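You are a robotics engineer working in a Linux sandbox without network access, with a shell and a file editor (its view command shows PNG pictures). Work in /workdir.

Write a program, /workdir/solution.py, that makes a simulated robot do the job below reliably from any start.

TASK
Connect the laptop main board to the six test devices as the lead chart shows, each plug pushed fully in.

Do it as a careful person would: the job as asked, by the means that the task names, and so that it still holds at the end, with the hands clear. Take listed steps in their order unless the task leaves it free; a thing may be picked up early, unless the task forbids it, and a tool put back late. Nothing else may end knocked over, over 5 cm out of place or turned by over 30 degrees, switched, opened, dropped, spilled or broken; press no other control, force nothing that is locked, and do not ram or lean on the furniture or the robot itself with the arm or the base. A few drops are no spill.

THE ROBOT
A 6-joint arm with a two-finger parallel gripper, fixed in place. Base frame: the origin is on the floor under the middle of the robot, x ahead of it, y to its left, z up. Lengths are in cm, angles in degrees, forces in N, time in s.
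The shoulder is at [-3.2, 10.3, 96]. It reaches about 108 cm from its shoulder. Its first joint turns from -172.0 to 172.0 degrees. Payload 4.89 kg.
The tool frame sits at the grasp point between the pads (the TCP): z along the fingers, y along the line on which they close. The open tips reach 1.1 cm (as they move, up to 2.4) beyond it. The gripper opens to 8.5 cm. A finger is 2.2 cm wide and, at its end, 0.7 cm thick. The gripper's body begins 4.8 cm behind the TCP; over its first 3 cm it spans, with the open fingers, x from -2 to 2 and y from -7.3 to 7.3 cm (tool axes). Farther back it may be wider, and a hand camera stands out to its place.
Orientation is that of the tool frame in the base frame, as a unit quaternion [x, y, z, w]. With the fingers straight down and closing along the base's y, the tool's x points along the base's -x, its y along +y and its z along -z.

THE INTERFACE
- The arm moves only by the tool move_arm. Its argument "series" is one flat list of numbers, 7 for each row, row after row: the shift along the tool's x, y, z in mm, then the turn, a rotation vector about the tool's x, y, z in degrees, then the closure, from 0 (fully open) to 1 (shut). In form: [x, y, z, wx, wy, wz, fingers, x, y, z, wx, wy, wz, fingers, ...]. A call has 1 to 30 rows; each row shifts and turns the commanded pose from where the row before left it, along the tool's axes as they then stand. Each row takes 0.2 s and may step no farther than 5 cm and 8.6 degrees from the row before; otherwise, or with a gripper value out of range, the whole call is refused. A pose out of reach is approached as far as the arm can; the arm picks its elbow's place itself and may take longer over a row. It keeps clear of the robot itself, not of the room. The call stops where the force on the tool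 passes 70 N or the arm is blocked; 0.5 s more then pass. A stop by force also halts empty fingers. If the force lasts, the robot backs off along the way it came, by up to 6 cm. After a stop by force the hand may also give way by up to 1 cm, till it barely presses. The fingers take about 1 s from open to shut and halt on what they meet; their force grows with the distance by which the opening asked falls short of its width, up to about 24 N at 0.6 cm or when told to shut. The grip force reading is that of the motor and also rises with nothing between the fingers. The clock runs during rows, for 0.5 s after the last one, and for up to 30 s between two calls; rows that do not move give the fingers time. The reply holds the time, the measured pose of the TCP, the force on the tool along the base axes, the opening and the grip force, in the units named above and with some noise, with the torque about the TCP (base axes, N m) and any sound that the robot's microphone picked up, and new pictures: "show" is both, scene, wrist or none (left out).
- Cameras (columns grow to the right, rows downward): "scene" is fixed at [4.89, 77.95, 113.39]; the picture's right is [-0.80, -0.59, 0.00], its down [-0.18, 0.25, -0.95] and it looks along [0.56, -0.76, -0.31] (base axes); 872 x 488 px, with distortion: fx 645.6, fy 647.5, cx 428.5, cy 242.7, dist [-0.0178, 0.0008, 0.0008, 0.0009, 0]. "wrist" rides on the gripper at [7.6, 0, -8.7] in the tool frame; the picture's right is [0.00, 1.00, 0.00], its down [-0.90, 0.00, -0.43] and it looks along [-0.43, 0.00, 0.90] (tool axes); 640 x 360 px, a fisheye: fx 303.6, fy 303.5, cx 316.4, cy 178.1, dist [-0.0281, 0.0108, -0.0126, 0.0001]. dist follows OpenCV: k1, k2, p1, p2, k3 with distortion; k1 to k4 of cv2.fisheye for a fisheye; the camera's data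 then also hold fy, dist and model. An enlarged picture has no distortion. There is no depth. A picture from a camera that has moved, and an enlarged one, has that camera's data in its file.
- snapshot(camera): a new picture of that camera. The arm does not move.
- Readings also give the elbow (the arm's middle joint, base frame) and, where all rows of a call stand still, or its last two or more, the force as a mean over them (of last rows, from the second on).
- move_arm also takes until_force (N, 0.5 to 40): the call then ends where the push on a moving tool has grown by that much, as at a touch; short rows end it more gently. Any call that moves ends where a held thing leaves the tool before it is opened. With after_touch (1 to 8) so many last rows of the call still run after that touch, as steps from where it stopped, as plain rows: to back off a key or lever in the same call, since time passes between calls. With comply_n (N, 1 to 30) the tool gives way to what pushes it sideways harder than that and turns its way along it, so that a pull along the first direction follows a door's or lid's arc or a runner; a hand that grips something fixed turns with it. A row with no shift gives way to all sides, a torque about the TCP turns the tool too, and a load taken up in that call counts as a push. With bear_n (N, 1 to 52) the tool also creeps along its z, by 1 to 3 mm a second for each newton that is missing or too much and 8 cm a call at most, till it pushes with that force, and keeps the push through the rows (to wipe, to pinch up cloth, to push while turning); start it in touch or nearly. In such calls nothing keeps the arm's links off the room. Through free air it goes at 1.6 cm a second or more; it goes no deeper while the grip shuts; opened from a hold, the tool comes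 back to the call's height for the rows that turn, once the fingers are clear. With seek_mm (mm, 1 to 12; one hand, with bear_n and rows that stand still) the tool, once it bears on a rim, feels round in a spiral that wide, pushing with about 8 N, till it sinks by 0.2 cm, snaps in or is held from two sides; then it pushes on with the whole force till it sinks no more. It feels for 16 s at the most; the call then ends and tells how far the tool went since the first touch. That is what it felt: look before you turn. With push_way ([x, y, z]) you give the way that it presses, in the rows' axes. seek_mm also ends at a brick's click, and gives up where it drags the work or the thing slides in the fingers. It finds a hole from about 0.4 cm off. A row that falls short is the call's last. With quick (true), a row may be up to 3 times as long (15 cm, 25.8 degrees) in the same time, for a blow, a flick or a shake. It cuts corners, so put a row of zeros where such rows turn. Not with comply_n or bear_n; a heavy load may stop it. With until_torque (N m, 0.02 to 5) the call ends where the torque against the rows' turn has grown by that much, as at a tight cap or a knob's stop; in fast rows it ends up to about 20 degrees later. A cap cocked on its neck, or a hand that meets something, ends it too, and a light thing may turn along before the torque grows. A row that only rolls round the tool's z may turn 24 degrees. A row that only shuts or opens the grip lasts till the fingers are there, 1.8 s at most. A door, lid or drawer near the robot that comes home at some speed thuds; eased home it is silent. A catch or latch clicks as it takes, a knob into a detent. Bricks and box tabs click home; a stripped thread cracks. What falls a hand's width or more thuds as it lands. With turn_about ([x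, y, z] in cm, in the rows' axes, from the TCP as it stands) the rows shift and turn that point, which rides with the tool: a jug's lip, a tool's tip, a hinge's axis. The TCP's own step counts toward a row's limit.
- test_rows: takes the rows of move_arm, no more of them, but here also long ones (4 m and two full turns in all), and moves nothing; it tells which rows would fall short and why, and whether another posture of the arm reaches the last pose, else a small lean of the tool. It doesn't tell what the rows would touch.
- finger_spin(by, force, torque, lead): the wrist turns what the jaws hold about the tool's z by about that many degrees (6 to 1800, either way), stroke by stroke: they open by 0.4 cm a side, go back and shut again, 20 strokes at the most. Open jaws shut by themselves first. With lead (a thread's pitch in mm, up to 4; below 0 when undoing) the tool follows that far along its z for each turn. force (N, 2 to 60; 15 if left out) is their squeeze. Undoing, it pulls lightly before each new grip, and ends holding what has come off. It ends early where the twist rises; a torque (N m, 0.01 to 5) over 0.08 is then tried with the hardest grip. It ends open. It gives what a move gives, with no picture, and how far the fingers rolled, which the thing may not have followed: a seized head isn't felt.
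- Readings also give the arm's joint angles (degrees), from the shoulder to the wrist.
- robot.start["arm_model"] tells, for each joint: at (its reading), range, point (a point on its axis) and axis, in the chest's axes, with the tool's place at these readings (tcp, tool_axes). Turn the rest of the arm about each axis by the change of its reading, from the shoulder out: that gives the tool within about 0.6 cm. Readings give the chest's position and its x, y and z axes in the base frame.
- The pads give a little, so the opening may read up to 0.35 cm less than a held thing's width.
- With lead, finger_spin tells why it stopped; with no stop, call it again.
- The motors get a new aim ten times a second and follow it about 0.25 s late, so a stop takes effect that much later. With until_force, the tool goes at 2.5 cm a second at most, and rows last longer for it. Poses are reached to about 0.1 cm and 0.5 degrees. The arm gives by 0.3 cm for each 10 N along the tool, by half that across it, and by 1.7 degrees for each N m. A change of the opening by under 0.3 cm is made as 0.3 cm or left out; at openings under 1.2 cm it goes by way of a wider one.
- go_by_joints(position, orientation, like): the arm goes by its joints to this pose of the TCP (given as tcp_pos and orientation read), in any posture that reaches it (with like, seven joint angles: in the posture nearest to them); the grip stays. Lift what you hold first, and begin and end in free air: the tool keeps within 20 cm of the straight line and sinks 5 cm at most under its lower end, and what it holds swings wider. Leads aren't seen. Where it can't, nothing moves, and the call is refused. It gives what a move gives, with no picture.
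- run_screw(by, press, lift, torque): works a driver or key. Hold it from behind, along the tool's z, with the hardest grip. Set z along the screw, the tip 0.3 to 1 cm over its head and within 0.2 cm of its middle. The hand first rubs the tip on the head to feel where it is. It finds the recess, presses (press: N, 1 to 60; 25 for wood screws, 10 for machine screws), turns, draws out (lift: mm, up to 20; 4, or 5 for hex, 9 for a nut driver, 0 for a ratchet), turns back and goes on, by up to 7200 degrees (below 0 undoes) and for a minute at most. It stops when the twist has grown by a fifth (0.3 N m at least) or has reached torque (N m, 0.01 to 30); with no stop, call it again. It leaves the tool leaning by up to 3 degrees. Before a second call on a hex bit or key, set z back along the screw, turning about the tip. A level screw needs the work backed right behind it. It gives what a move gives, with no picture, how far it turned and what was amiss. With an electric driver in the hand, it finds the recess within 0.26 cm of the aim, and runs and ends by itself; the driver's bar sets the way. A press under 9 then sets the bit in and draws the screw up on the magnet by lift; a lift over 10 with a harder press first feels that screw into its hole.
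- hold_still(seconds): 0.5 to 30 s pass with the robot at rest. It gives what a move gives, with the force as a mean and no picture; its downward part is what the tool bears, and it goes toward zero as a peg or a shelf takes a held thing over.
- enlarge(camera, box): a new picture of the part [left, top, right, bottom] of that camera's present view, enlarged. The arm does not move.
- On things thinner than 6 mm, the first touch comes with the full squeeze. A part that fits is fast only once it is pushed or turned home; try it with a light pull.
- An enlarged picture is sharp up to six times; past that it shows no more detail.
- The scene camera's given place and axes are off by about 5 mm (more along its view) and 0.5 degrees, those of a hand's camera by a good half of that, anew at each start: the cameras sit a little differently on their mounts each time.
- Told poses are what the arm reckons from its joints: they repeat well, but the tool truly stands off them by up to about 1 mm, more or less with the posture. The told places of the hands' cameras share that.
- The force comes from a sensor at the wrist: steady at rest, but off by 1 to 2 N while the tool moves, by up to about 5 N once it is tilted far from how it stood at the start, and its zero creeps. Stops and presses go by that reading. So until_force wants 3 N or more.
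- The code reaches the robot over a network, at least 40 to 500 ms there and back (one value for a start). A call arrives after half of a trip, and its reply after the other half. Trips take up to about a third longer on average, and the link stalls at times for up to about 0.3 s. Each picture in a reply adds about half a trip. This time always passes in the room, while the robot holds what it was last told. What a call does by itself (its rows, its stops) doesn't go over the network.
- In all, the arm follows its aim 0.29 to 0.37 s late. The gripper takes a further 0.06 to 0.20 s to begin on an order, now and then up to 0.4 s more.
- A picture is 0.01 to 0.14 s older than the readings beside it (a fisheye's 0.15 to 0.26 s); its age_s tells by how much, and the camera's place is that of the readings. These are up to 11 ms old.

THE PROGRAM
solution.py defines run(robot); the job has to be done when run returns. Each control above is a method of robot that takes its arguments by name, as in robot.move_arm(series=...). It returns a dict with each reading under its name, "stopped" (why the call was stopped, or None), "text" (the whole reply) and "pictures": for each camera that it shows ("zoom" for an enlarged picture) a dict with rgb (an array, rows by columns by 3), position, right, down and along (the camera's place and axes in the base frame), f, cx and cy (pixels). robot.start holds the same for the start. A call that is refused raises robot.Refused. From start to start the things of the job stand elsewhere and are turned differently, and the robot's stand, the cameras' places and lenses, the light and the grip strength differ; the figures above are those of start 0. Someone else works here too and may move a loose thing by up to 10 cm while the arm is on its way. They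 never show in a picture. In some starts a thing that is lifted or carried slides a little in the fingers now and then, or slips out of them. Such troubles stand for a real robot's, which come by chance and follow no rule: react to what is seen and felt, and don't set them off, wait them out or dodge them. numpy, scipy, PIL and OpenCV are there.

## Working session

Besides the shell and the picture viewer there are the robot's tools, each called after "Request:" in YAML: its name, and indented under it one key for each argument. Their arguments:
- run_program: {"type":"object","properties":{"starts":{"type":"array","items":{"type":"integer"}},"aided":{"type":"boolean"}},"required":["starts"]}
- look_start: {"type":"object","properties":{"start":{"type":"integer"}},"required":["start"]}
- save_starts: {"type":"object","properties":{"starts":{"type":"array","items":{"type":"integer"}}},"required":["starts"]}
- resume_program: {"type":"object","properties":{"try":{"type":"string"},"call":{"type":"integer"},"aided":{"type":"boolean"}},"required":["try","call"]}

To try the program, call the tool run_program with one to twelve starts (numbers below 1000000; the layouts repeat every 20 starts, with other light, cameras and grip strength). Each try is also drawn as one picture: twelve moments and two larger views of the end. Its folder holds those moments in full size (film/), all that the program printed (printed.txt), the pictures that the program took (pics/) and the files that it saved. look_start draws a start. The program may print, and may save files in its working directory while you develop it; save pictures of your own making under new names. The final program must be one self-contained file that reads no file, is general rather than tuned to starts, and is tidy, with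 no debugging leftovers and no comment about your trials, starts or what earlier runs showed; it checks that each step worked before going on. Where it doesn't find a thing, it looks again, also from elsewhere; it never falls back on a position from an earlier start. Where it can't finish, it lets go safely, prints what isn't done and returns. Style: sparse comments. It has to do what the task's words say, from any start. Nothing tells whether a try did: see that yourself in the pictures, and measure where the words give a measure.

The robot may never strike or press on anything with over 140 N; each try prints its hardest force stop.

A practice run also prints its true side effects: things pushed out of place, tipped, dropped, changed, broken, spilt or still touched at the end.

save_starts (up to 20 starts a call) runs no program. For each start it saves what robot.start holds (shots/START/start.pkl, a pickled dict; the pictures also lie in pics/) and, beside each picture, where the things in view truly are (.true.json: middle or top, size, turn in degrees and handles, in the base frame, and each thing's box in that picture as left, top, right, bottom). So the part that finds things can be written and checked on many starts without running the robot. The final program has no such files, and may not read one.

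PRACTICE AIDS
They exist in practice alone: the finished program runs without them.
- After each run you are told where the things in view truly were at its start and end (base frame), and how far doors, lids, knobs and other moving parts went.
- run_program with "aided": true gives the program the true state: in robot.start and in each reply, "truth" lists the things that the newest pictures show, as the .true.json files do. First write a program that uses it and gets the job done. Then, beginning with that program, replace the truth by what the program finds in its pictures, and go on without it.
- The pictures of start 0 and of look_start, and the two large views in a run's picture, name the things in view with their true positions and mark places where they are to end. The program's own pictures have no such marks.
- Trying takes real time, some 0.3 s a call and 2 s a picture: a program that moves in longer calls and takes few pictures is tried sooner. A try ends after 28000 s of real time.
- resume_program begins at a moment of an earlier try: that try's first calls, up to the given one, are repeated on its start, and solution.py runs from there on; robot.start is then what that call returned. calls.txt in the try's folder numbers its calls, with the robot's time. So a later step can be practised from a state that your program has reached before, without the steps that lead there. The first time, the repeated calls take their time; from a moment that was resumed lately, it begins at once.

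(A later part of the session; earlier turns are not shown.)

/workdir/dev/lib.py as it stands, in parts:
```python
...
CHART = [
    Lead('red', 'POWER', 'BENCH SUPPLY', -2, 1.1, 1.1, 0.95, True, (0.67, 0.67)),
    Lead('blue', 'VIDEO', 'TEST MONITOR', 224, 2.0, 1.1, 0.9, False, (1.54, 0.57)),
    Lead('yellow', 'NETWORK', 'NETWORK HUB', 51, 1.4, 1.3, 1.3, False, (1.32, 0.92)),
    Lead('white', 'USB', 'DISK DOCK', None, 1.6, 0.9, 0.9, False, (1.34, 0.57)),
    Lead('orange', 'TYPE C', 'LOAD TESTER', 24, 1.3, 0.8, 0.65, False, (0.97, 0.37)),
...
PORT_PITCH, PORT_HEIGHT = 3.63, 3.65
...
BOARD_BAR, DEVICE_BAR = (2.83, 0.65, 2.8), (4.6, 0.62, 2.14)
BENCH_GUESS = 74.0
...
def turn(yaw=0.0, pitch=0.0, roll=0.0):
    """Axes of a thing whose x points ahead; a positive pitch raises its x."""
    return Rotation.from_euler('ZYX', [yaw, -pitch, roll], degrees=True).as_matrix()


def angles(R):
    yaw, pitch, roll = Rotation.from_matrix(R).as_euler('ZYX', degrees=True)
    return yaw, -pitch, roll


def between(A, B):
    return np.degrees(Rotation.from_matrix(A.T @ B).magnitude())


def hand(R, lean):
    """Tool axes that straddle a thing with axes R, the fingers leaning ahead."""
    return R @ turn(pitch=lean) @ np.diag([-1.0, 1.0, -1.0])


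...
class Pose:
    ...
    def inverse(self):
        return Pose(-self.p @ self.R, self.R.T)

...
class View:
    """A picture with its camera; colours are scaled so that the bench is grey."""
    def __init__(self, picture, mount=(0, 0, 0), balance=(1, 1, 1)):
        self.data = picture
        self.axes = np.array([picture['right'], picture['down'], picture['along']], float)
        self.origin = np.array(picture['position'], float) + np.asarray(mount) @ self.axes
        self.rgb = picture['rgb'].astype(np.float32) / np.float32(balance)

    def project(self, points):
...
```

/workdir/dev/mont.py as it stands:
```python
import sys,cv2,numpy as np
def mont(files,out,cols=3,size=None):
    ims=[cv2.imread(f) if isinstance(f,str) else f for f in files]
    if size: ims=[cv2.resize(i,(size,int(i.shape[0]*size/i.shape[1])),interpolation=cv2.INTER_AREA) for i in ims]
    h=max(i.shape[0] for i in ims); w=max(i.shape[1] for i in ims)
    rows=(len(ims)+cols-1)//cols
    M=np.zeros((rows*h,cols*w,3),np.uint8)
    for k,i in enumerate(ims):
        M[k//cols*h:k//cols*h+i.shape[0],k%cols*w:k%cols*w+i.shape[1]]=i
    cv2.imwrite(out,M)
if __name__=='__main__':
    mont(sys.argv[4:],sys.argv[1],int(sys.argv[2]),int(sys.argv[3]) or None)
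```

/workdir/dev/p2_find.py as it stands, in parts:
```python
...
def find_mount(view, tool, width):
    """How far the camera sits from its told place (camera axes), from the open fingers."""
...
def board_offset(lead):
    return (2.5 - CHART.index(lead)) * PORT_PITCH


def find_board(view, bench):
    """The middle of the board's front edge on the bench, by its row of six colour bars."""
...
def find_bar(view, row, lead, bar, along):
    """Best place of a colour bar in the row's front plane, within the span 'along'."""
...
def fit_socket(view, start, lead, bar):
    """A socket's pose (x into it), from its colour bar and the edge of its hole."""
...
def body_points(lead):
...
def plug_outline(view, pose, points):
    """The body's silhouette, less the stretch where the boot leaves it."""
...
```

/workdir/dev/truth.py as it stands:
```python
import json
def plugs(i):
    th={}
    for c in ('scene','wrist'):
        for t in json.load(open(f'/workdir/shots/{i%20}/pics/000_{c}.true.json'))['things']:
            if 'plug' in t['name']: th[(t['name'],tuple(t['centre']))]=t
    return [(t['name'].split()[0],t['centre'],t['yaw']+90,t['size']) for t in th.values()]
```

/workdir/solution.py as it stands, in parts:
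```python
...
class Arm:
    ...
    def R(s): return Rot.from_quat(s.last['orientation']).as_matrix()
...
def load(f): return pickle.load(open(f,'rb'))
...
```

View /workdir/start0/pics/000_scene.png

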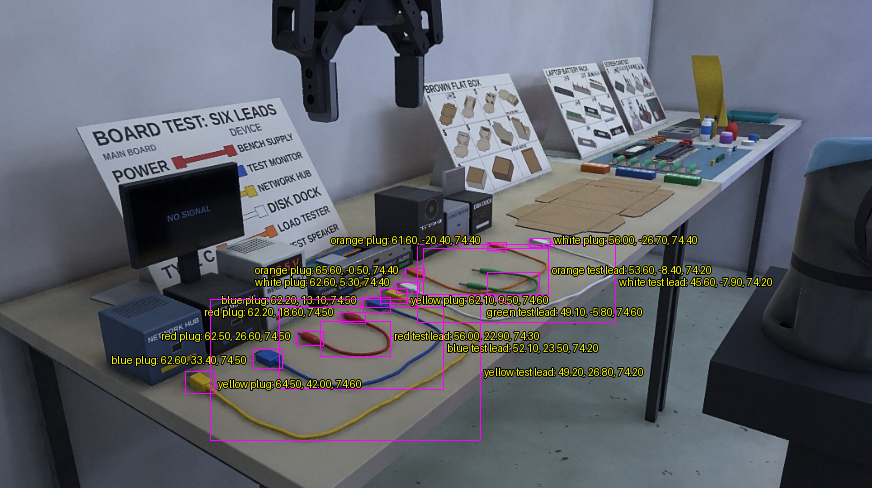

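```bash
cd /workdir; ls runs/008_start0 runs/007_start0 runs/006_start0 runs/005_start15 | head -150; cat runs/008_start0/printed.txt | cut -c1-200 | head -70
```

```text
runs/005_start15:
calls.txt
f0.pkl
f0.png
f1.pkl
f1.png
film
film.png
pics
printed.txt
solution.py
w0.pkl
w0.png
z0.pkl
z0.png

runs/006_start0:
calls.txt
film
film.png
ora_after.pkl
ora_after.png
ora_grip.pkl
ora_grip.png
ora_in.pkl
ora_in.png
ora_near.pkl
ora_near.png
pics
printed.txt
red_after.pkl
red_after.png
red_grip.pkl
red_grip.png
red_in.pkl
red_in.png
red_near.pkl
red_near.png
solution.py
yel_after.pkl
yel_after.png
yel_grip.pkl
yel_grip.png
yel_in.pkl
yel_in.png
yel_near.pkl
yel_near.png

runs/007_start0:
calls.txt
film
film.png
pics
printed.txt
solution.py

runs/008_start0:
blu2_after.pkl
blu2_after.png
blu2_grip.pkl
blu2_grip.png
blu2_in.pkl
blu2_in.png
blu2_near.pkl
blu2_near.png
blu_after.pkl
blu_after.png
blu_grip.pkl
blu_grip.png
blu_in.pkl
blu_in.png
blu_near.pkl
blu_near.png
calls.txt
film
film.png
ora2_after.pkl
ora2_after.png
ora2_grip.pkl
ora2_grip.png
ora2_in.pkl
ora2_in.png
ora2_near.pkl
ora2_near.png
ora_after.pkl
ora_after.png
ora_grip.pkl
ora_grip.png
ora_in.pkl
ora_in.png
ora_near.pkl
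ora_near.png
pics
printed.txt
red_after.pkl
red_after.png
red_grip.pkl
red_grip.png
red_in.pkl
red_in.png
red_near.pkl
red_near.png
solution.py
yel2_after.pkl
yel2_after.png
yel2_grip.pkl
yel2_grip.png
yel2_in.pkl
yel2_in.png
yel2_near.pkl
yel2_near.png
yel_after.pkl
yel_after.png
yel_grip.pkl
yel_grip.png
yel_in.pkl
yel_in.png
yel_near.pkl
yel_near.png
grip t 8.3 p [64.89, -0.37, 76.82] rv [ -1.96 -20.08 -10.73] F [-0.1, 0.2, 0.2] T [-0.03, 0.0, -0.01] w 1.29 23.3 stop None ['mean force: [-0.19, 0.35, 0.39]']
ora 1 [-0.21  0.23  0.04] to [ 0.14  0.24 -0.  ] [-8.4, -0.4, 1.3] []
ora 2 [-0.14  0.09 -0.01] to [0.14 0.12 0.01] [-7.3, -0.6, 0.6] []
ora 1 [-0.19 -0.1   0.04] to [ 0.04 -0.07  0.05] [-8.8, 1.1, 1.3] []
ora 3 [-0.19 -0.23 -0.  ] to [ 0.06 -0.17 -0.01] [-11.0, -0.5, 1.9] []
ora 1 [-0.14 -0.01  0.22] to [0.05 0.01 0.23] [-7.1, 0.6, -0.1] []
ora 0 [-0.2   0.03  0.18] to [0.11 0.05 0.12] [-6.2, 0.6, -1.6] []
ora 2 [-0.15  0.02 -0.18] to [ 0.07  0.05 -0.2 ] [-8.0, 0.7, -0.7] []
ora 1 [-0.17 -0.01 -0.22] to [ 0.05  0.01 -0.21] [-7.5, 0.6, 0.9] []
ora 69.1 [ 0.05  0.02 -0.04] [-0.7, 0.4, -0.6] []
ora 69.25 [ 0.09  0.05 -0.  ] [-5.1, 1.2, 0.4] []
ora 69.4 [ 0.12  0.06 -0.01] [-8.8, 1.6, 0.8] []
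ora 69.55 [0.15 0.08 0.01] [-12.7, 2.6, 1.8] []
ora 69.7 [0.29 0.11 0.03] [-13.6, 3.2, 1.7] []
ora 69.85 [0.42 0.13 0.03] [-15.8, 2.4, 1.8] []
ora 70.0 [0.69 0.12 0.01] [-10.3, 2.9, 0.3] ['heard: snap']
ora 70.15 [0.7  0.13 0.02] [-13.7, 1.3, 1.1] []
ora 70.3 [0.72 0.13 0.03] [-17.6, 1.5, 1.8] []
ora 70.45 [0.74 0.13 0.03] [-21.9, 1.6, 3.0] []
ora 70.6 [ 0.84  0.11 -0.01] [-23.5, 1.8, 2.2] []
open t 70.1 p [66.94, 1.76, 80.09] rv [  0.   -18.76   0.12] F [-0.3, 0.1, -0.2] T [-0.03, -0.06, -0.01] w 2.28 0.2 stop None ['mean force: [-0.38, 0.02, -0.26]']
[ 0.78 -0.12 -0.01]
grip t 77.2 p [61.0, 9.56, 76.74] rv [ -0.81 -20.05  -3.92] F [0.4, 0.2, 0.2] T [-0.05, 0.06, 0.0] w 1.41 24.1 stop None ['mean force: [0.33, 0.11, 0.04]']
yel 0 [-0.19  0.22 -0.01] to [ 0.32  0.16 -0.05] [-2.3, -1.2, -1.7] []
yel 4 [-0.24  0.12  0.01] to [ 0.31  0.1  -0.06] [-1.6, 0.6, -2.1] []
yel 1 [-0.26 -0.1  -0.03] to [ 0.1  -0.18 -0.06] [-5.7, -0.8, -1.3] []
yel 2 [-0.13 -0.19  0.03] to [ 0.13 -0.18  0.03] [-8.3, 1.1, 0.6] []
yel 0 [-0.19  0.04  0.27] to [0.24 0.04 0.16] [-4.5, 0.2, -2.6] []
yel 0 [-0.2  -0.02  0.17] to [0.32 0.04 0.01] [-2.4, 1.2, -3.9] []
yel 4 [-0.15  0.03 -0.23] to [ 0.24  0.06 -0.2 ] [-3.8, 0.4, 0.6] []
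yel 0 [-0.24 -0.02 -0.21] to [ 0.2   0.02 -0.22] [-2.4, 0.8, 0.0] []
yel 69.1 [ 0.15 -0.    0.07] [-0.4, 0.1, -0.4] []
yel 69.25 [ 0.28  0.04 -0.01] [-2.0, 1.7, -1.4] []
yel 69.4 [ 0.33  0.04 -0.  ] [-3.0, 1.8, -0.5] []
yel 69.55 [0.45 0.03 0.01] [-5.0, 3.5, -0.4] []
yel 69.7 [ 0.66  0.07 -0.  ] [-3.5, 2.0, -0.6] []
yel 69.85 [ 0.77  0.06 -0.01] [-4.4, 2.9, -1.9] []
yel 70.0 [0.84 0.06 0.01] [-7.6, 1.7, 0.8] []
yel 70.15 [0.89 0.05 0.01] [-9.9, 3.1, 1.4] []
yel 70.3 [0.95 0.05 0.02] [-12.7, 1.7, 1.8] []
yel 70.45 [1.03 0.08 0.02] [-16.0, 2.4, 2.6] []
yel 70.6 [ 1.34  0.06 -0.02] [-9.9, 2.3, 0.4] ['heard: snap']
yel 70.75 [ 1.43  0.05 -0.02] [-11.5, 1.8, -0.5] []
yel 70.9 [ 1.44  0.05 -0.01] [-18.3, 2.1, 2.5] []
yel 71.05 [ 1.45  0.06 -0.01] [-21.6, 0.9, 2.8] []
yel 71.2 [ 1.46  0.06 -0.  ] [-25.7, 0.9, 3.6] []
open t 144.6 p [66.85, 8.95, 79.77] rv [ -0.12 -19.     0.12] F [-0.6, -0.1, -0.3] T [-0.01, -0.12, -0.01] w 2.4 0.2 stop None ['mean force: [-0.74, 0.07, -0.48]']
[ 0.73 -0.02 -0.02]
grip t 151.6 p [61.22, 13.15, 76.69] rv [  0.   -20.15  -1.04] F [0.0, -0.1, 0.1] T [-0.01, -0.02, 0.0] w 2.01 23.7 stop None ['mean force: [0.0, 0.16, 0.11]']
blu 1 [-0.19  0.19 -0.02] to [ 0.11  0.08 -0.03] [-6.7, -2.4, -1.0] []
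blu 1 [-0.15  0.14  0.04] to [ 0.19  0.09 -0.  ] [-6.8, -1.7, -1.5] []
blu 0 [-0.21 -0.08 -0.01] to [-0.02 -0.16 -0.04] [-10.5, -0.3, 1.8] []
blu 4 [-0.19 -0.22  0.02] to [-0.02 -0.21  0.01] [-10.9, -0.4, 1.9] []
blu 0 [-0.23 -0.03  0.29] to [-0.01 -0.01  0.25] [-10.7, -0.8, 1.8] []
blu 1 [-0.18  0.03  0.14] to [0.19 0.04 0.07] [-5.1, -0.2, -1.8] []
blu 1 [-0.2   0.03 -0.14] to [ 0.23  0.02 -0.04] [-6.4, -0.2, 3.0] []
blu 0 [-0.23  0.03 -0.26] to [-0.02 -0.02 -0.26] [-7.9, 0.8, -0.5] []
blu 69.1 [ 0.01  0.05 -0.03] [-2.2, 0.1, -1.6] []
blu 69.25 [ 0.14  0.09 -0.02] [-4.8, -0.4, -0.7] []
blu 69.4 [ 0.25  0.05 -0.03] [-8.6, 0.8, 0.0] []
blu 69.55 [ 0.35  0.05 -0.02] [-9.8, -0.5, 0.0] []
blu 69.7 [ 0.39  0.05 -0.01] [-11.9, -0.5, 0.3] []
blu 69.85 [0.46 0.04 0.01] [-14.9, -0.1, 0.9] []
blu 70.0 [ 0.75  0.03 -0.02] [-9.2, 0.2, -0.9] ['heard: snap']
blu 70.15 [ 0.84  0.04 -0.03] [-9.3, -0.4, -0.4] []
blu 70.3 [ 0.88  0.04 -0.02] [-15.9, -0.2, 0.6] []
blu 70.45 [ 0.88  0.04 -0.02] [-16.9, -0.2, 0.9] []
blu 70.6 [ 0.9   0.06 -0.03] [-23.6, -1.5, 1.8] []
open t 211.2 p [66.66, 12.62, 79.79] rv [  0.12 -19.23  -0.12] F [-0.5, 0.6, -0.7] T [-0.1, -0.11, -0.04] w 3.0 0.0 stop None ['mean force: [-0.59, 0.33, -0.89]']
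[0.67 0.04 0.05]
```

```bash
cd /workdir; tail -32 runs/005_start15/solution.py; python3 dev/mont.py v/a.png 2 800 runs/005_start{2,9,15,17}/f1.png; python3 - <<'E'
import sys; sys.path.insert(0,'dev')
from truth import plugs
for i in range(20):
    print(i, ' '.join(f"{c[0][:2]}({c[1][0]:.1f},{c[1][1]:.1f},{c[1][2]:.1f};{c[2]:.0f})" for c in sorted(plugs(i), key=lambda c:-c[1][1])))
E
```

```text
    uv=np.asarray(uv,float)
    d = (uv[...,0:1]-pic['cx'])/pic['f']*pic['right'] + (uv[...,1:2]-pic['cy'])/pic['f']*pic['down'] + pic['along']
    return d/np.linalg.norm(d,axis=-1,keepdims=True)
def tri(pics, uvs):
    A=np.zeros((3,3)); b=np.zeros(3)
    for p,uv in zip(pics,uvs):
        d=ray(p,uv); M=np.eye(3)-np.outer(d,d); A+=M; b+=M@p['position']
    return np.linalg.solve(A,b)
def zoom_at(a, name, P, half=53):
    pic = a.wrist()
    u, v = project(pic, P)
    u=np.clip(u,half,640-half); v=np.clip(v,half,360-half)
    return a.shot(name, [u-half, v-half, u+half, v+half])
def wrist(s):
    w = dict(s.r.start['pictures']['wrist']); R=s.R
    w['position'] = s.p + R @ [7.6,0,-8.7]; w['right']=R@[0,1,0]; w['down']=R@[-.9022,0,-.4312]; w['along']=R@[-.4312,0,.9022]
    return w
Arm.wrist=wrist
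def load(f): return pickle.load(open(f,'rb'))
def st(a, tag=''):
    r=a.last
    print(tag, 't',r['time_s'],'p',r['tcp_pos'],'rv',np.degrees(Rot.from_matrix(a.R@DOWN.T).as_rotvec()),'F',r['force'],'T',r['torque'],'w',r['width'],r['finger_force'],'stop',r['stopped'], [l for l in r['text'].split('\n') if not l.startswith(('time_s','tcp_pos','orientation','force:','torque','width','finger_force','joint','elbow','chest'))])
def run(robot):
    a = Arm(robot)
    a.go([50, 14, 103], tool(0, 25))
    a.shot('w0')
    a.shot('z0',[200,40,440,280])
    a.go([60, 14, 102], tool(0, -10))
    a.shot('f0',[170,60,470,360])
    a.grip(.65)
    print(a.last['width'])
    a.shot('f1',[245,180,385,320])
0 ye(64.5,42.0,74.6;-4) bl(62.6,33.4,74.5;-1) re(62.5,26.6,74.5;-2) re(62.2,18.6,74.5;-2) bl(62.2,13.1,74.5;-1) ye(62.1,9.5,74.6;-4) wh(62.6,5.3,74.4;-12) or(65.6,-0.5,74.4;-11) or(61.6,-20.4,74.4;-11) wh(56.0,-26.7,74.4;-12)
1 ye(65.8,40.3,74.6;-2) bl(72.1,32.9,74.5;0) re(67.8,26.3,74.5;22) re(70.9,18.9,74.5;22) bl(72.1,12.6,74.5;0) ye(64.9,7.7,74.6;-2) wh(72.0,5.5,74.4;-7) or(67.1,1.7,74.4;6) or(69.3,-18.5,74.4;6) wh(68.1,-26.8,74.4;-7)
2 ye(64.2,41.2,74.6;13) bl(65.0,32.8,74.5;-20) re(67.4,28.0,74.5;-17) re(65.1,20.3,74.5;-17) bl(58.0,14.1,74.5;-24) ye(71.2,9.4,74.6;9) wh(62.3,5.1,74.4;8) or(66.4,1.7,74.4;1) or(66.8,-18.6,74.4;1) wh(67.0,-27.2,74.4;8)
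3 ye(61.5,40.0,74.6;14) bl(67.0,32.9,74.5;1) re(68.0,25.4,74.5;-12) re(66.2,17.6,74.5;-12) bl(67.5,12.6,74.5;1) ye(69.1,8.3,74.6;14) wh(60.6,7.1,74.4;3) or(71.6,0.1,74.4;-16) or(66.0,-19.4,74.4;-16) wh(62.2,-25.5,74.4;3)
4 ye(69.6,48.4,74.6;2) bl(66.4,42.7,74.5;-2) re(64.9,34.1,74.5;27) re(68.6,27.0,74.5;27) bl(65.7,22.4,74.5;-2) ye(70.7,15.9,74.6;2) wh(59.2,15.5,74.4;14) or(63.4,11.4,74.4;8) or(66.2,-8.7,74.4;8) wh(67.1,-16.1,74.4;14)
5 ye(67.5,55.0,74.6;4) bl(63.9,47.7,74.5;5) re(68.4,42.4,74.5;0) re(68.4,34.4,74.5;0) bl(65.5,27.5,74.5;5) ye(69.7,22.4,74.6;4) wh(63.1,20.6,74.4;6) or(62.5,17.1,74.4;5) or(64.3,-3.1,74.4;5) wh(66.8,-11.8,74.4;6)
6 ye(79.6,51.5,74.6;2) bl(76.3,42.7,74.5;-19) re(79.8,32.8,74.5;4) re(80.3,24.8,74.5;4) bl(69.8,23.5,74.5;-19) ye(79.6,18.9,74.6;0) wh(69.6,14.4,74.4;4) or(75.7,12.4,74.4;-2) or(75.1,-7.9,74.4;-2) wh(71.6,-18.1,74.4;4)
7 ye(65.0,41.9,74.6;1) bl(67.6,33.0,74.5;-1) re(65.4,25.4,74.5;7) re(66.4,17.5,74.5;7) bl(67.1,12.7,74.5;-1) ye(65.4,9.3,74.6;1) wh(70.8,5.4,74.4;-5) or(68.1,-1.4,74.4;-14) or(63.5,-21.2,74.4;-13) wh(65.1,-26.6,74.4;-11)
8 ye(76.4,41.3,74.6;5) bl(82.1,32.9,74.5;0) re(81.2,24.7,74.5;-11) re(79.7,16.8,74.5;-11) bl(82.1,12.6,74.5;0) ye(79.3,8.8,74.6;5) wh(75.9,5.5,74.4;2) or(78.9,1.9,74.4;-8) or(76.1,-18.2,74.4;-8) wh(77.2,-27.1,74.4;2)
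9 ye(68.4,52.4,74.6;7) bl(69.3,44.1,74.5;-11) re(67.7,34.0,74.5;32) re(71.9,27.3,74.5;32) bl(65.4,24.2,74.5;-11) ye(72.2,20.0,74.6;7) wh(68.0,15.5,74.4;-8) or(69.1,10.2,74.4;14) or(74.1,-9.4,74.4;14) wh(63.7,-16.8,74.4;-8)
10 ye(76.6,46.7,74.6;-1) bl(76.8,38.0,74.5;9) re(72.5,28.8,74.5;-22) re(69.2,21.5,74.6;-22) bl(79.3,17.9,74.5;6) ye(75.9,14.1,74.6;-1) wh(75.0,10.5,74.4;-10) or(81.2,7.4,74.4;-24) or(72.9,-11.3,74.4;-25) wh(69.5,-21.7,74.4;-10)
11 ye(69.7,40.9,74.6;5) bl(70.1,32.7,74.5;-4) re(69.6,27.5,74.5;-10) re(68.2,19.7,74.5;-10) bl(68.5,12.4,74.5;-4) ye(72.5,8.4,74.6;5) wh(66.1,5.5,74.4;0) or(67.6,2.4,74.4;4) or(69.0,-17.9,74.4;4) wh(65.9,-27.1,74.4;0)
12 ye(78.1,39.8,74.6;3) bl(75.9,33.0,74.5;-2) re(73.6,28.3,74.5;30) re(77.6,21.4,74.5;30) bl(75.3,12.7,74.5;-2) ye(79.7,7.3,74.6;3) wh(70.9,6.1,74.4;7) or(79.7,0.0,74.4;-17) or(73.7,-19.3,74.4;-17) wh(74.8,-26.2,74.4;7)
13 ye(73.3,49.2,74.6;2) bl(72.2,42.9,74.5;0) re(73.2,38.3,74.5;-21) re(70.3,30.9,74.5;-21) bl(72.2,22.6,74.5;0) wh(64.7,18.9,74.5;12) ye(74.3,16.6,74.6;3) or(72.0,11.1,74.4;-24) or(63.9,-7.5,74.4;-23) wh(67.4,-15.2,74.4;4)
14 ye(55.6,47.1,74.6;20) bl(56.7,42.0,74.5;-4) re(62.2,32.2,74.5;18) re(64.6,24.6,74.5;18) bl(56.4,21.8,74.5;-6) ye(65.1,15.9,74.6;18) wh(58.7,15.5,74.4;-1) or(58.5,11.1,74.4;-4) or(57.1,-9.2,74.4;-4) wh(60.3,-17.4,74.4;3)
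15 ye(79.6,53.7,74.6;3) bl(76.2,42.1,74.5;-6) re(77.1,35.9,74.5;21) re(79.9,28.4,74.5;21) bl(74.2,21.9,74.6;-6) ye(81.3,21.1,74.6;3) wh(82.1,15.4,74.4;0) or(86.2,8.3,74.4;-18) or(80.0,-11.0,74.4;-18) wh(82.1,-17.2,74.4;0)
16 ye(65.8,59.2,74.6;10) bl(66.0,46.6,74.5;-32) re(65.7,38.5,74.5;-3) re(65.2,30.5,74.5;-3) bl(55.8,29.1,74.6;-35) ye(70.4,27.0,74.6;8) wh(61.8,19.9,74.4;2) or(70.0,18.1,74.4;-12) or(65.7,-1.8,74.4;-12) wh(62.8,-12.6,74.4;2)
17 ye(65.5,36.5,74.7;4) bl(79.5,32.8,74.5;2) re(78.4,24.3,74.5;22) re(81.4,16.9,74.5;22) bl(80.2,12.5,74.5;2) wh(67.5,10.9,74.5;1) ye(67.6,4.0,74.8;8) or(80.1,0.4,74.4;-34) or(68.8,-16.4,74.4;-34) wh(65.7,-21.7,74.5;-2)
18 ye(81.7,37.3,74.6;6) bl(77.3,32.6,74.5;10) re(80.8,26.1,74.5;-22) re(77.9,18.6,74.5;-22) bl(80.9,12.6,74.5;10) ye(85.1,4.8,74.6;6) wh(75.5,4.5,74.4;13) or(80.3,0.6,74.4;-3) or(79.1,-19.6,74.4;-3) wh(83.1,-27.2,74.4;13)
19 ye(76.5,45.2,74.6;-2) bl(78.5,38.0,74.5;5) re(82.8,31.3,74.5;19) re(85.4,23.8,74.5;19) bl(80.4,17.8,74.5;5) ye(75.1,12.6,74.6;-2) wh(86.3,10.1,74.4;-5) or(84.5,3.7,74.4;-3) or(83.5,-16.5,74.4;-3) wh(83.2,-22.4,74.4;-5)
```

View /workdir/v/a.png

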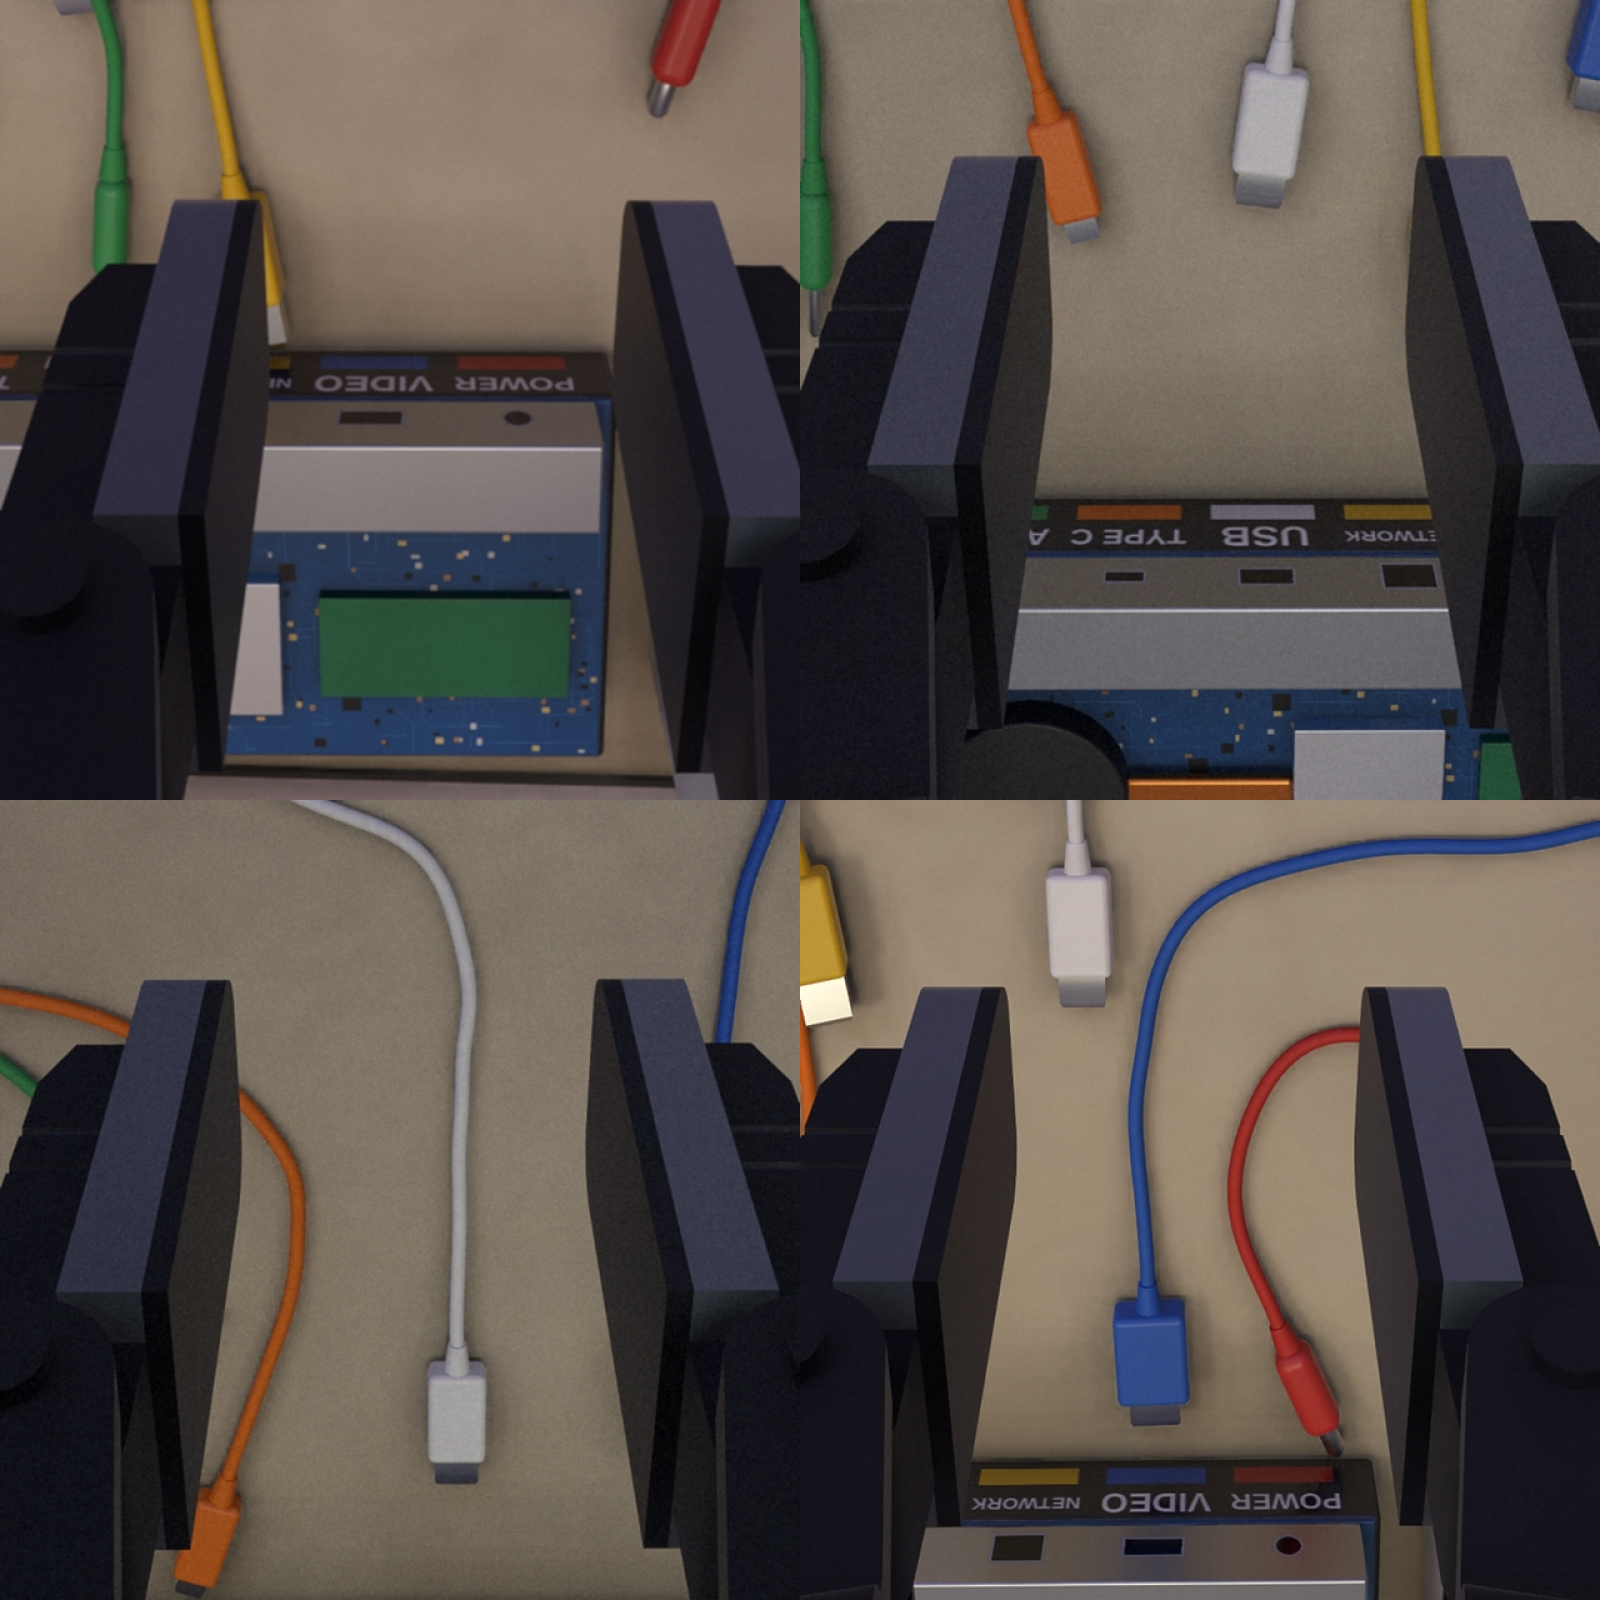

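```bash
cd /workdir; python3 dev/mont.py v/a.png 4 480 runs/008_start0/{ora,yel,blu,red}_near.png runs/008_start0/{ora,yel,blu,red}_in.png runs/008_start0/{ora,yel,blu,red}_after.png runs/008_start0/{blu2_near,blu2_in,yel2_near,ora2_after}.png
```

```text
(no output)
```

View /workdir/v/a.png

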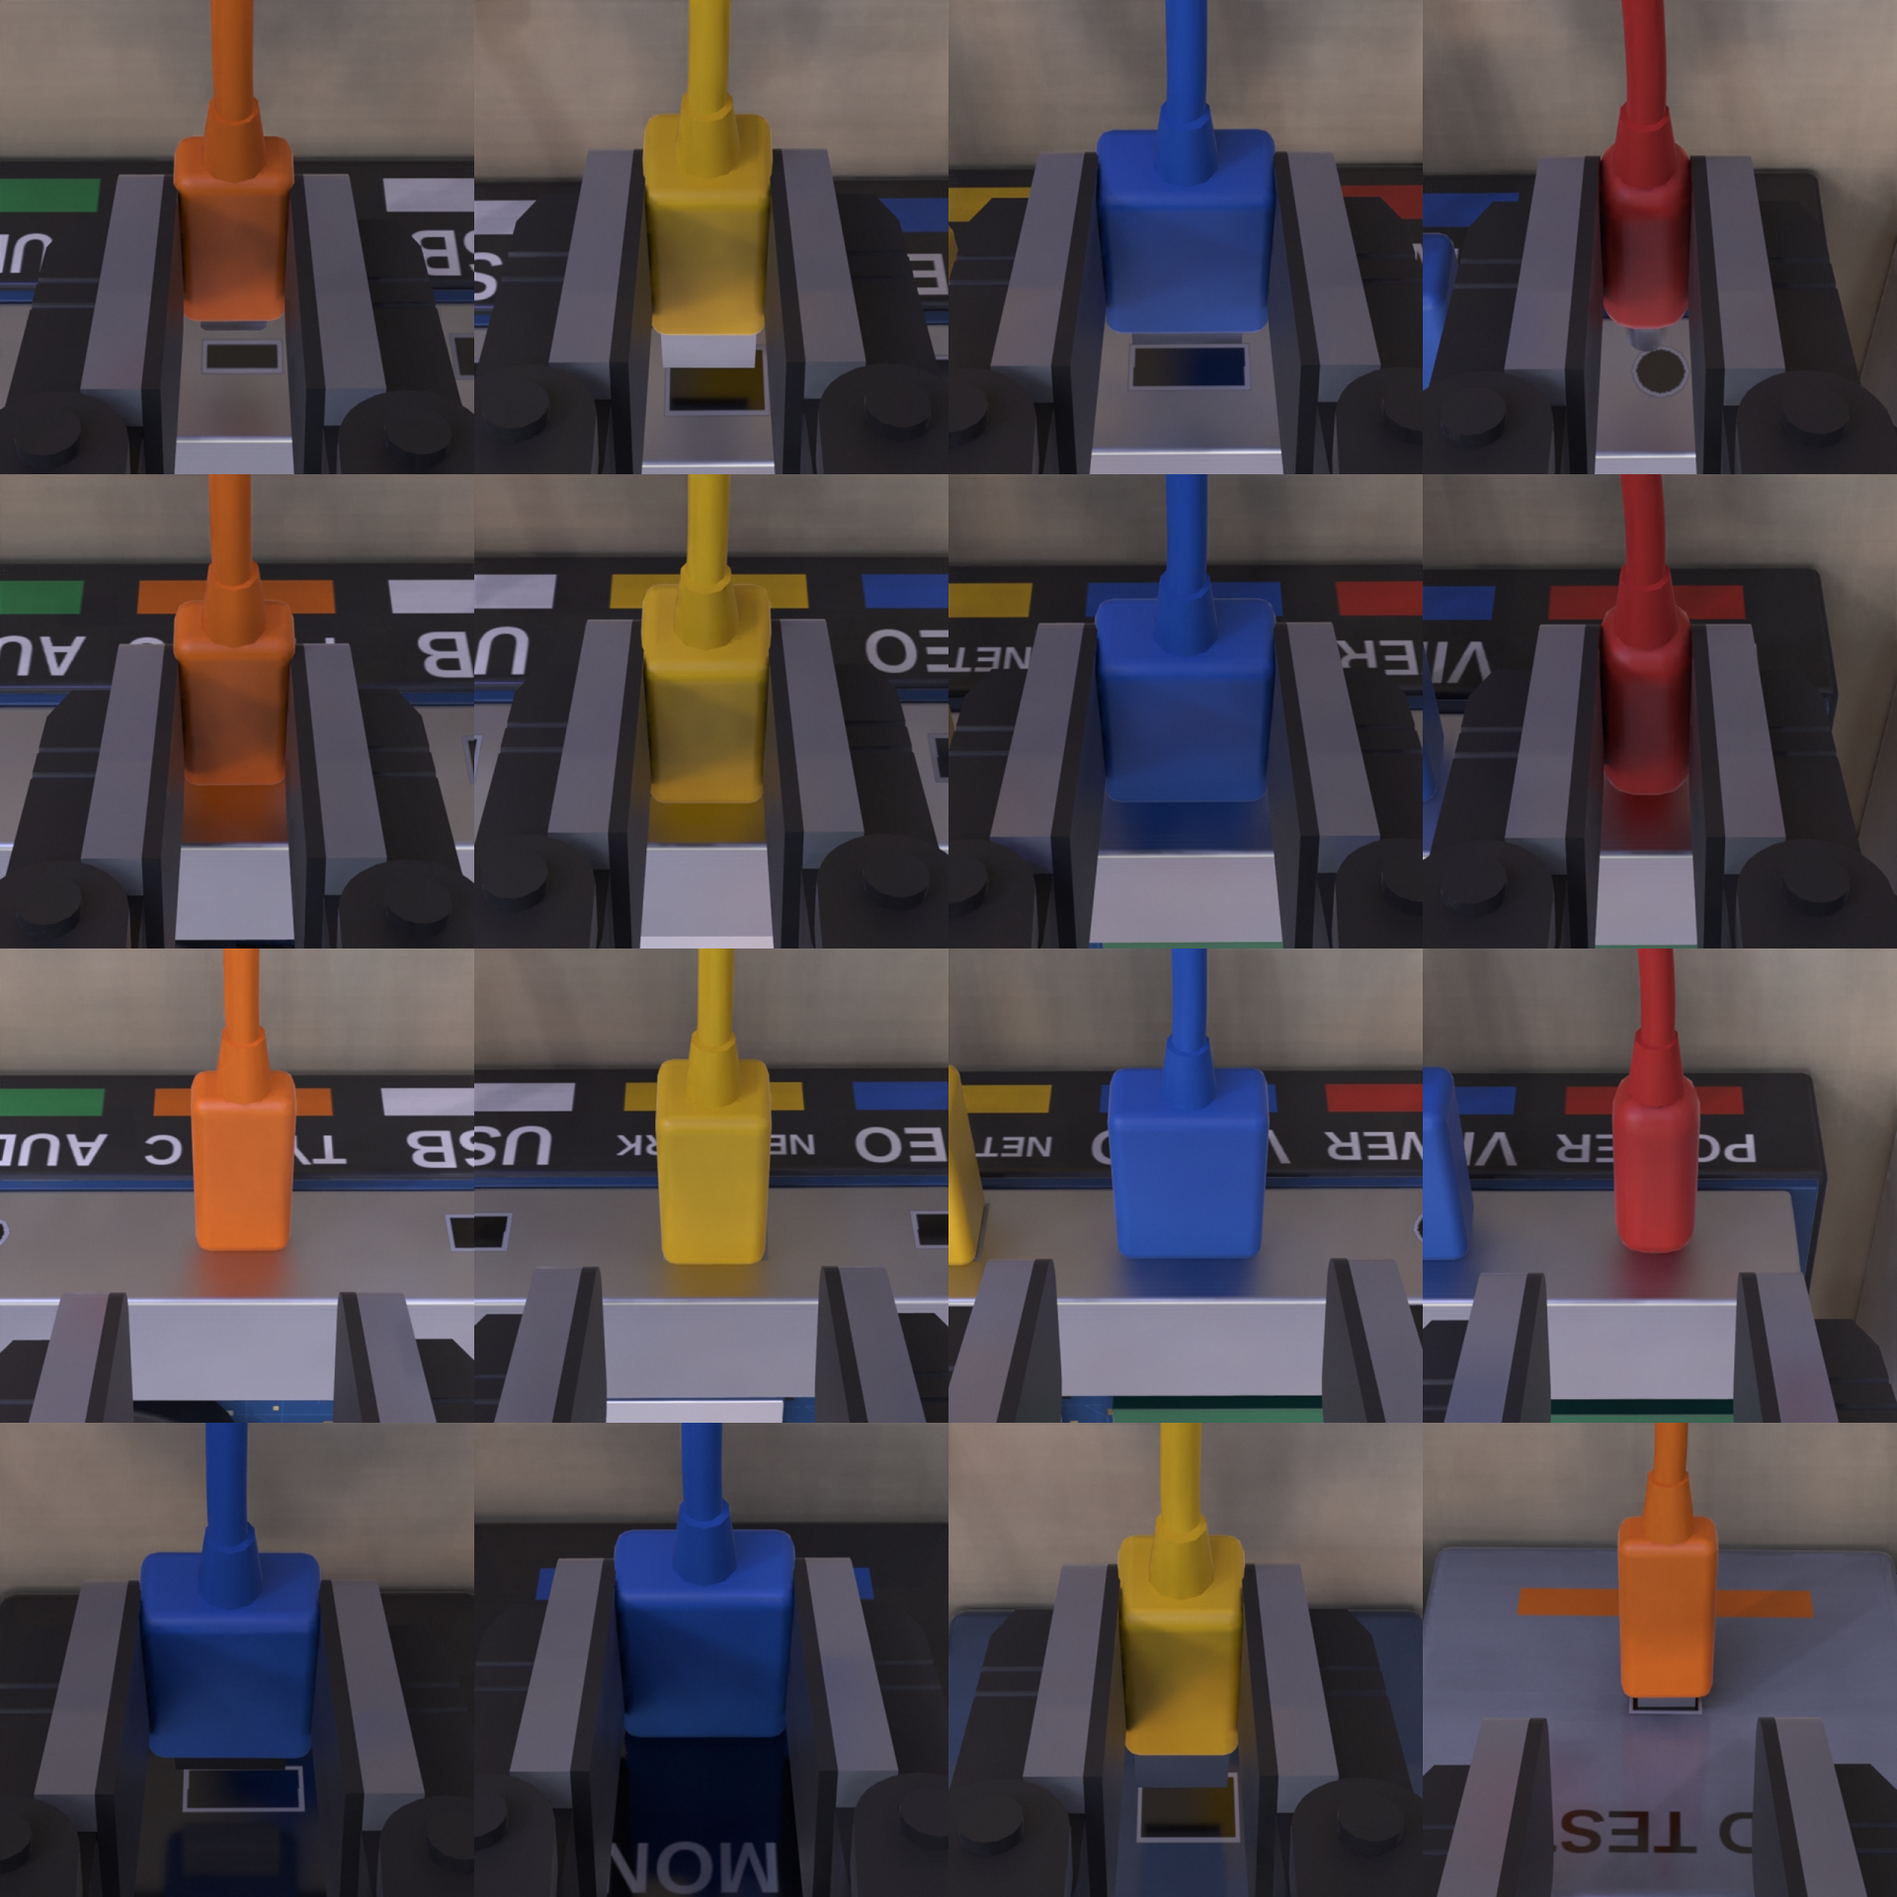

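```bash
cd /workdir; cat > dev/p3_arm.py <<'E'


# ---------------------------------------------------------------- the arm

class Arm:
    """Moves, grips and looks, and keeps track of the commanded pose."""

    def __init__(self, robot):
        self.robot = robot
        self.read(robot.start)
        self.aim, self.closure = self.pose, 0.0
        self.lens = robot.start['pictures']['wrist']
        self.camera = self.pose.inverse() * Pose(np.array(self.lens['position'], float), View(self.lens).axes.T)
        self.mount, self.balance = np.zeros(3), np.ones(3)

    def read(self, reply):
        self.reply, self.width = reply, reply['width']
        self.pose = Pose(np.array(reply['tcp_pos'], float), Rotation.from_quat(reply['orientation']).as_matrix())
        self.force = np.array(reply['force'], float)

    def rows(self, goals, step):
        rows, start = [], self.aim
        for goal in goals:
            spin = Rotation.from_matrix(start.R.T @ goal.R).as_rotvec(degrees=True)
            n = int(max(np.linalg.norm(goal.p - start.p) / step, np.linalg.norm(spin) / (1.7 * step))) + 1
            for k in range(n):
                axes = start.R @ Rotation.from_rotvec(spin * k / n, degrees=True).as_matrix()
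                rows.append([*(10 * (goal.p - start.p) @ axes / n), *(spin / n), self.closure])
            start = goal
        return rows

    def send(self, goals, step=4.0, rest=0, **options):
        """Take the commanded pose through the goals; False if the arm stopped short."""
        rows = self.rows(goals, step) + [[0] * 6 + [self.closure]] * rest
        for k in range(0, len(rows), 30):
            self.read(self.robot.move_arm(series=np.ravel(rows[k:k + 30]).astype(float).tolist(), **options))
            if self.reply['stopped']:
                say('STOP', self.reply['stopped'], self.pose.p, self.force)  #D
                self.aim = self.pose
                return False
        self.aim = goals[-1] if goals else self.aim
        return True

    def move(self, *goals, **options):
        """A move that begins in free air, where the command and the tool agree."""
        self.aim = Pose(self.pose.p if np.linalg.norm(self.pose.p - self.aim.p) > 0.15 else self.aim.p,
                        self.pose.R if between(self.pose.R, self.aim.R) > 0.8 else self.aim.R)
        return self.send(goals, **options)

    def shift(self, step, **options):
        return self.send([Pose(self.aim.p + step, self.aim.R)], **options)

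    def reaches(self, goal):
        reply = self.robot.test_rows(series=np.ravel(self.rows([goal], 30.0)).astype(float).tolist())
        say('test_rows', goal.p, {k: v for k, v in reply.items()})  #D
        return True

    def grip(self, width):
        self.closure = float(np.clip(1 - width / 8.5, 0, 1))
        self.send([], rest=1)

    def look(self, point=None, size=140):
        """An enlarged picture of the hand camera round a point, or all of its view."""
        if point is None:
            return View(self.robot.snapshot(camera='wrist')['pictures']['wrist'], self.mount, self.balance)
        camera = self.pose * self.camera
        whole = View(dict(self.lens, position=camera.p, **dict(zip(('right', 'down', 'along'), camera.R.T))),
                     self.mount)
        middle = np.clip(whole.project(point), size / 2, np.array(whole.rgb.shape[1::-1]) - size / 2)
        reply = self.robot.enlarge(camera='wrist', box=np.r_[middle - size / 2, middle + size / 2].tolist())
        return View(reply['pictures']['zoom'], self.mount, self.balance)
E
cat > dev/dbg.py <<'E'


import pickle, time, os
np.set_printoptions(precision=2, suppress=True, linewidth=200)
COUNT = [0]
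def say(*a):
    print(*[f'{x:.2f}' if isinstance(x, (float, np.floating)) else (f'{x.p}{np.round(angles(x.R),1)}' if isinstance(x, Pose) else x) for x in a])
def overlay(view, parts):
    im = np.ascontiguousarray((255*(view.data['rgb'][..., ::-1]/255.)**.75).astype(np.uint8))
    for k, pts in enumerate(parts):
        for u, v in view.project(np.reshape(pts, (-1, 3))):
            if abs(u)<5000 and abs(v)<5000: cv2.circle(im, (int(round(u*16)), int(round(v*16))), 20, [(255, 0, 255), (255, 255, 0)][k % 2], -1, cv2.LINE_AA, 4)
    return im
def keep(tag, view, parts=(), **extra):
    COUNT[0] += 1
    name = f'd{COUNT[0]:03d}_{tag}'
    cv2.imwrite(name + '.jpg', overlay(view, parts))
    data = dict(view.data); data['rgb'] = cv2.imencode('.png', data['rgb'])[1]
    extra = {k: ('pose', v.p, v.R) if isinstance(v, Pose) else (v.colour if isinstance(v, Lead) else v) for k, v in extra.items()}
    pickle.dump(dict(data=data, origin=view.origin, balance=view.balance, extra=extra), open(name + '.pkl', 'wb'))
    return name
def recall(name):
    d = pickle.load(open(name, 'rb')); d['data']['rgb'] = cv2.imdecode(d['data']['rgb'], 1)
    v = View(d['data'], balance=d['balance']); v.origin = d['origin']
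    e = {k: Pose(*x[1:]) if isinstance(x, tuple) and len(x) == 3 and isinstance(x[0], str) else x for k, x in d['extra'].items()}
    if 'lead' in e: e['lead'] = next(l for l in CHART if l.colour == e['lead'])
    return v, e
def rim(view, pose, lead):
    return pose(plug_outline(view, pose, body_points(lead))[0])
def socket_marks(pose, lead, bar):
    w, h = lead.hole
    return pose([[0, a * w / 2, b * h / 2] for a in (-1, 0, 1) for b in (-1, 0, 1)] + [[0, a * bar[0] / 2, b * bar[1] / 2 - bar[2]] for a in (-1, 0, 1) for b in (-1, 1)])
E
sed -i "s|        self.rgb = picture\['rgb'\].astype(np.float32) / np.float32(balance)|&\n        self.balance = balance  #D|" dev/p1_vision.py
cat > dev/build.py <<'E'
import sys,re
parts=['p1_vision.py','p2_find.py','p3_arm.py','p4_job.py']
src=''.join(open('/workdir/dev/'+p).read() for p in parts)
open('/workdir/dev/lib.py','w').write(src+open('/workdir/dev/dbg.py').read())
if 'final' in sys.argv:
    src=''.join(l for l in src.splitlines(True) if not l.rstrip().endswith('#D'))
else:
    src+=open('/workdir/dev/dbg.py').read()
    for f in sys.argv[1:]: src+=open(f).read()
compile(src,'solution.py','exec')
open('/workdir/solution.py','w').write(src)
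print(len(src.splitlines()),'lines')
E
cat > dev/p4_job.py <<'E'
E
cat > dev/x1.py <<'E'

def bench_colour(view):
    """The commonest colour in the middle of a picture of the bench."""
    pixels = view.data['rgb'][::4, ::4].reshape(-1, 3).astype(float)
    h, w = view.rgb.shape[:2]
    colour = np.median(view.data['rgb'][h // 4:h // 2, w // 3:2 * w // 3].reshape(-1, 3), 0)
    return colour

def run(robot):
    arm = Arm(robot)
    say('chest', robot.start.get('chest_position'), [k for k in robot.start], arm.pose.p)
    arm.move(Pose(np.array([50., 14, 103]), hand(turn(), 25)), rest=2)
    view = arm.look(arm.pose([-0, 0, 14]), 240)
    arm.balance = bench_colour(view)
    view = View(view.data, balance=arm.balance)
    score, board = find_board(view, BENCH_GUESS)
    say('board', score, board, arm.balance); keep('board', view, board=board)
    def at(x, y, z, lean): return Pose(board([x, y, z]), hand(board.R, lean))
    arm.move(at(-14, 0, 9, 0), rest=2)
    view = arm.look(arm.pose([0, 0, 0]), 310)
    arm.mount, share = find_mount(view, arm.pose, arm.width)
    say('mount', arm.mount, share); keep('mount', view, tool=arm.pose, width=arm.width)
    found = {l: [] for l in CHART}
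    for side in (1, -1):
        arm.move(at(-19, 25 * side, 16, 25), rest=2)
        view = arm.look(board([0, 26 * side, 2]), 300)
        keep('side', view, board=board, side=side)
        for l in CHART:
            s, p = find_bar(view, board, l, DEVICE_BAR, sorted((14 * side, 42 * side)))
            found[l].append((s, p)); say(side, l.colour, s, p)
    sockets = []
    for l in CHART:
        sockets.append((l, DEVICE_BAR, max(found[l], key=lambda f: f[0])[1]))
        sockets.append((l, BOARD_BAR, board * Pose(np.array([0, board_offset(l), PORT_HEIGHT]), np.eye(3))))
    for l, bar, p in sorted(sockets, key=lambda s: s[2].p[1]):
        arm.move(Pose(p([-5.5, 0, 4.5]), hand(p.R, 20)), rest=2)
        view = arm.look(p([0, 0, -1.2]), 130)
        q, share = fit_socket(view, p, l, bar)
        say(l.colour, bar[0], p, '->', q, share, keep('socket', view, [socket_marks(q, l, bar)], start=p, lead=l, bar=bar))
    say(arm.reply['joint_angles'] if 'joint_angles' in arm.reply else arm.reply['text'])
    arm.reaches(Pose(p([-2.0, 0, 2.2]), hand(p.R, 20)))
    arm.reaches(Pose(p([-2.0, 3, -1]), hand(turn(-30), 20)))
    arm.reaches(Pose(p([20.0, 3, -1]), hand(turn(-30), 20)))
    for y in (24, 0, -24):
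        goal = at(-10, y, 22, 0)
        arm.reaches(goal)
        arm.move(at(-16, y, 22, 0), goal, rest=2); say(arm.pose.p - goal.p)
        view = arm.look(board([-10, y, 0]), 340)
        keep('plan', view, board=board, y=y)
    say(arm.reply['time_s'])
E
python3 dev/build.py dev/x1.py
```

```text
587 lines
```

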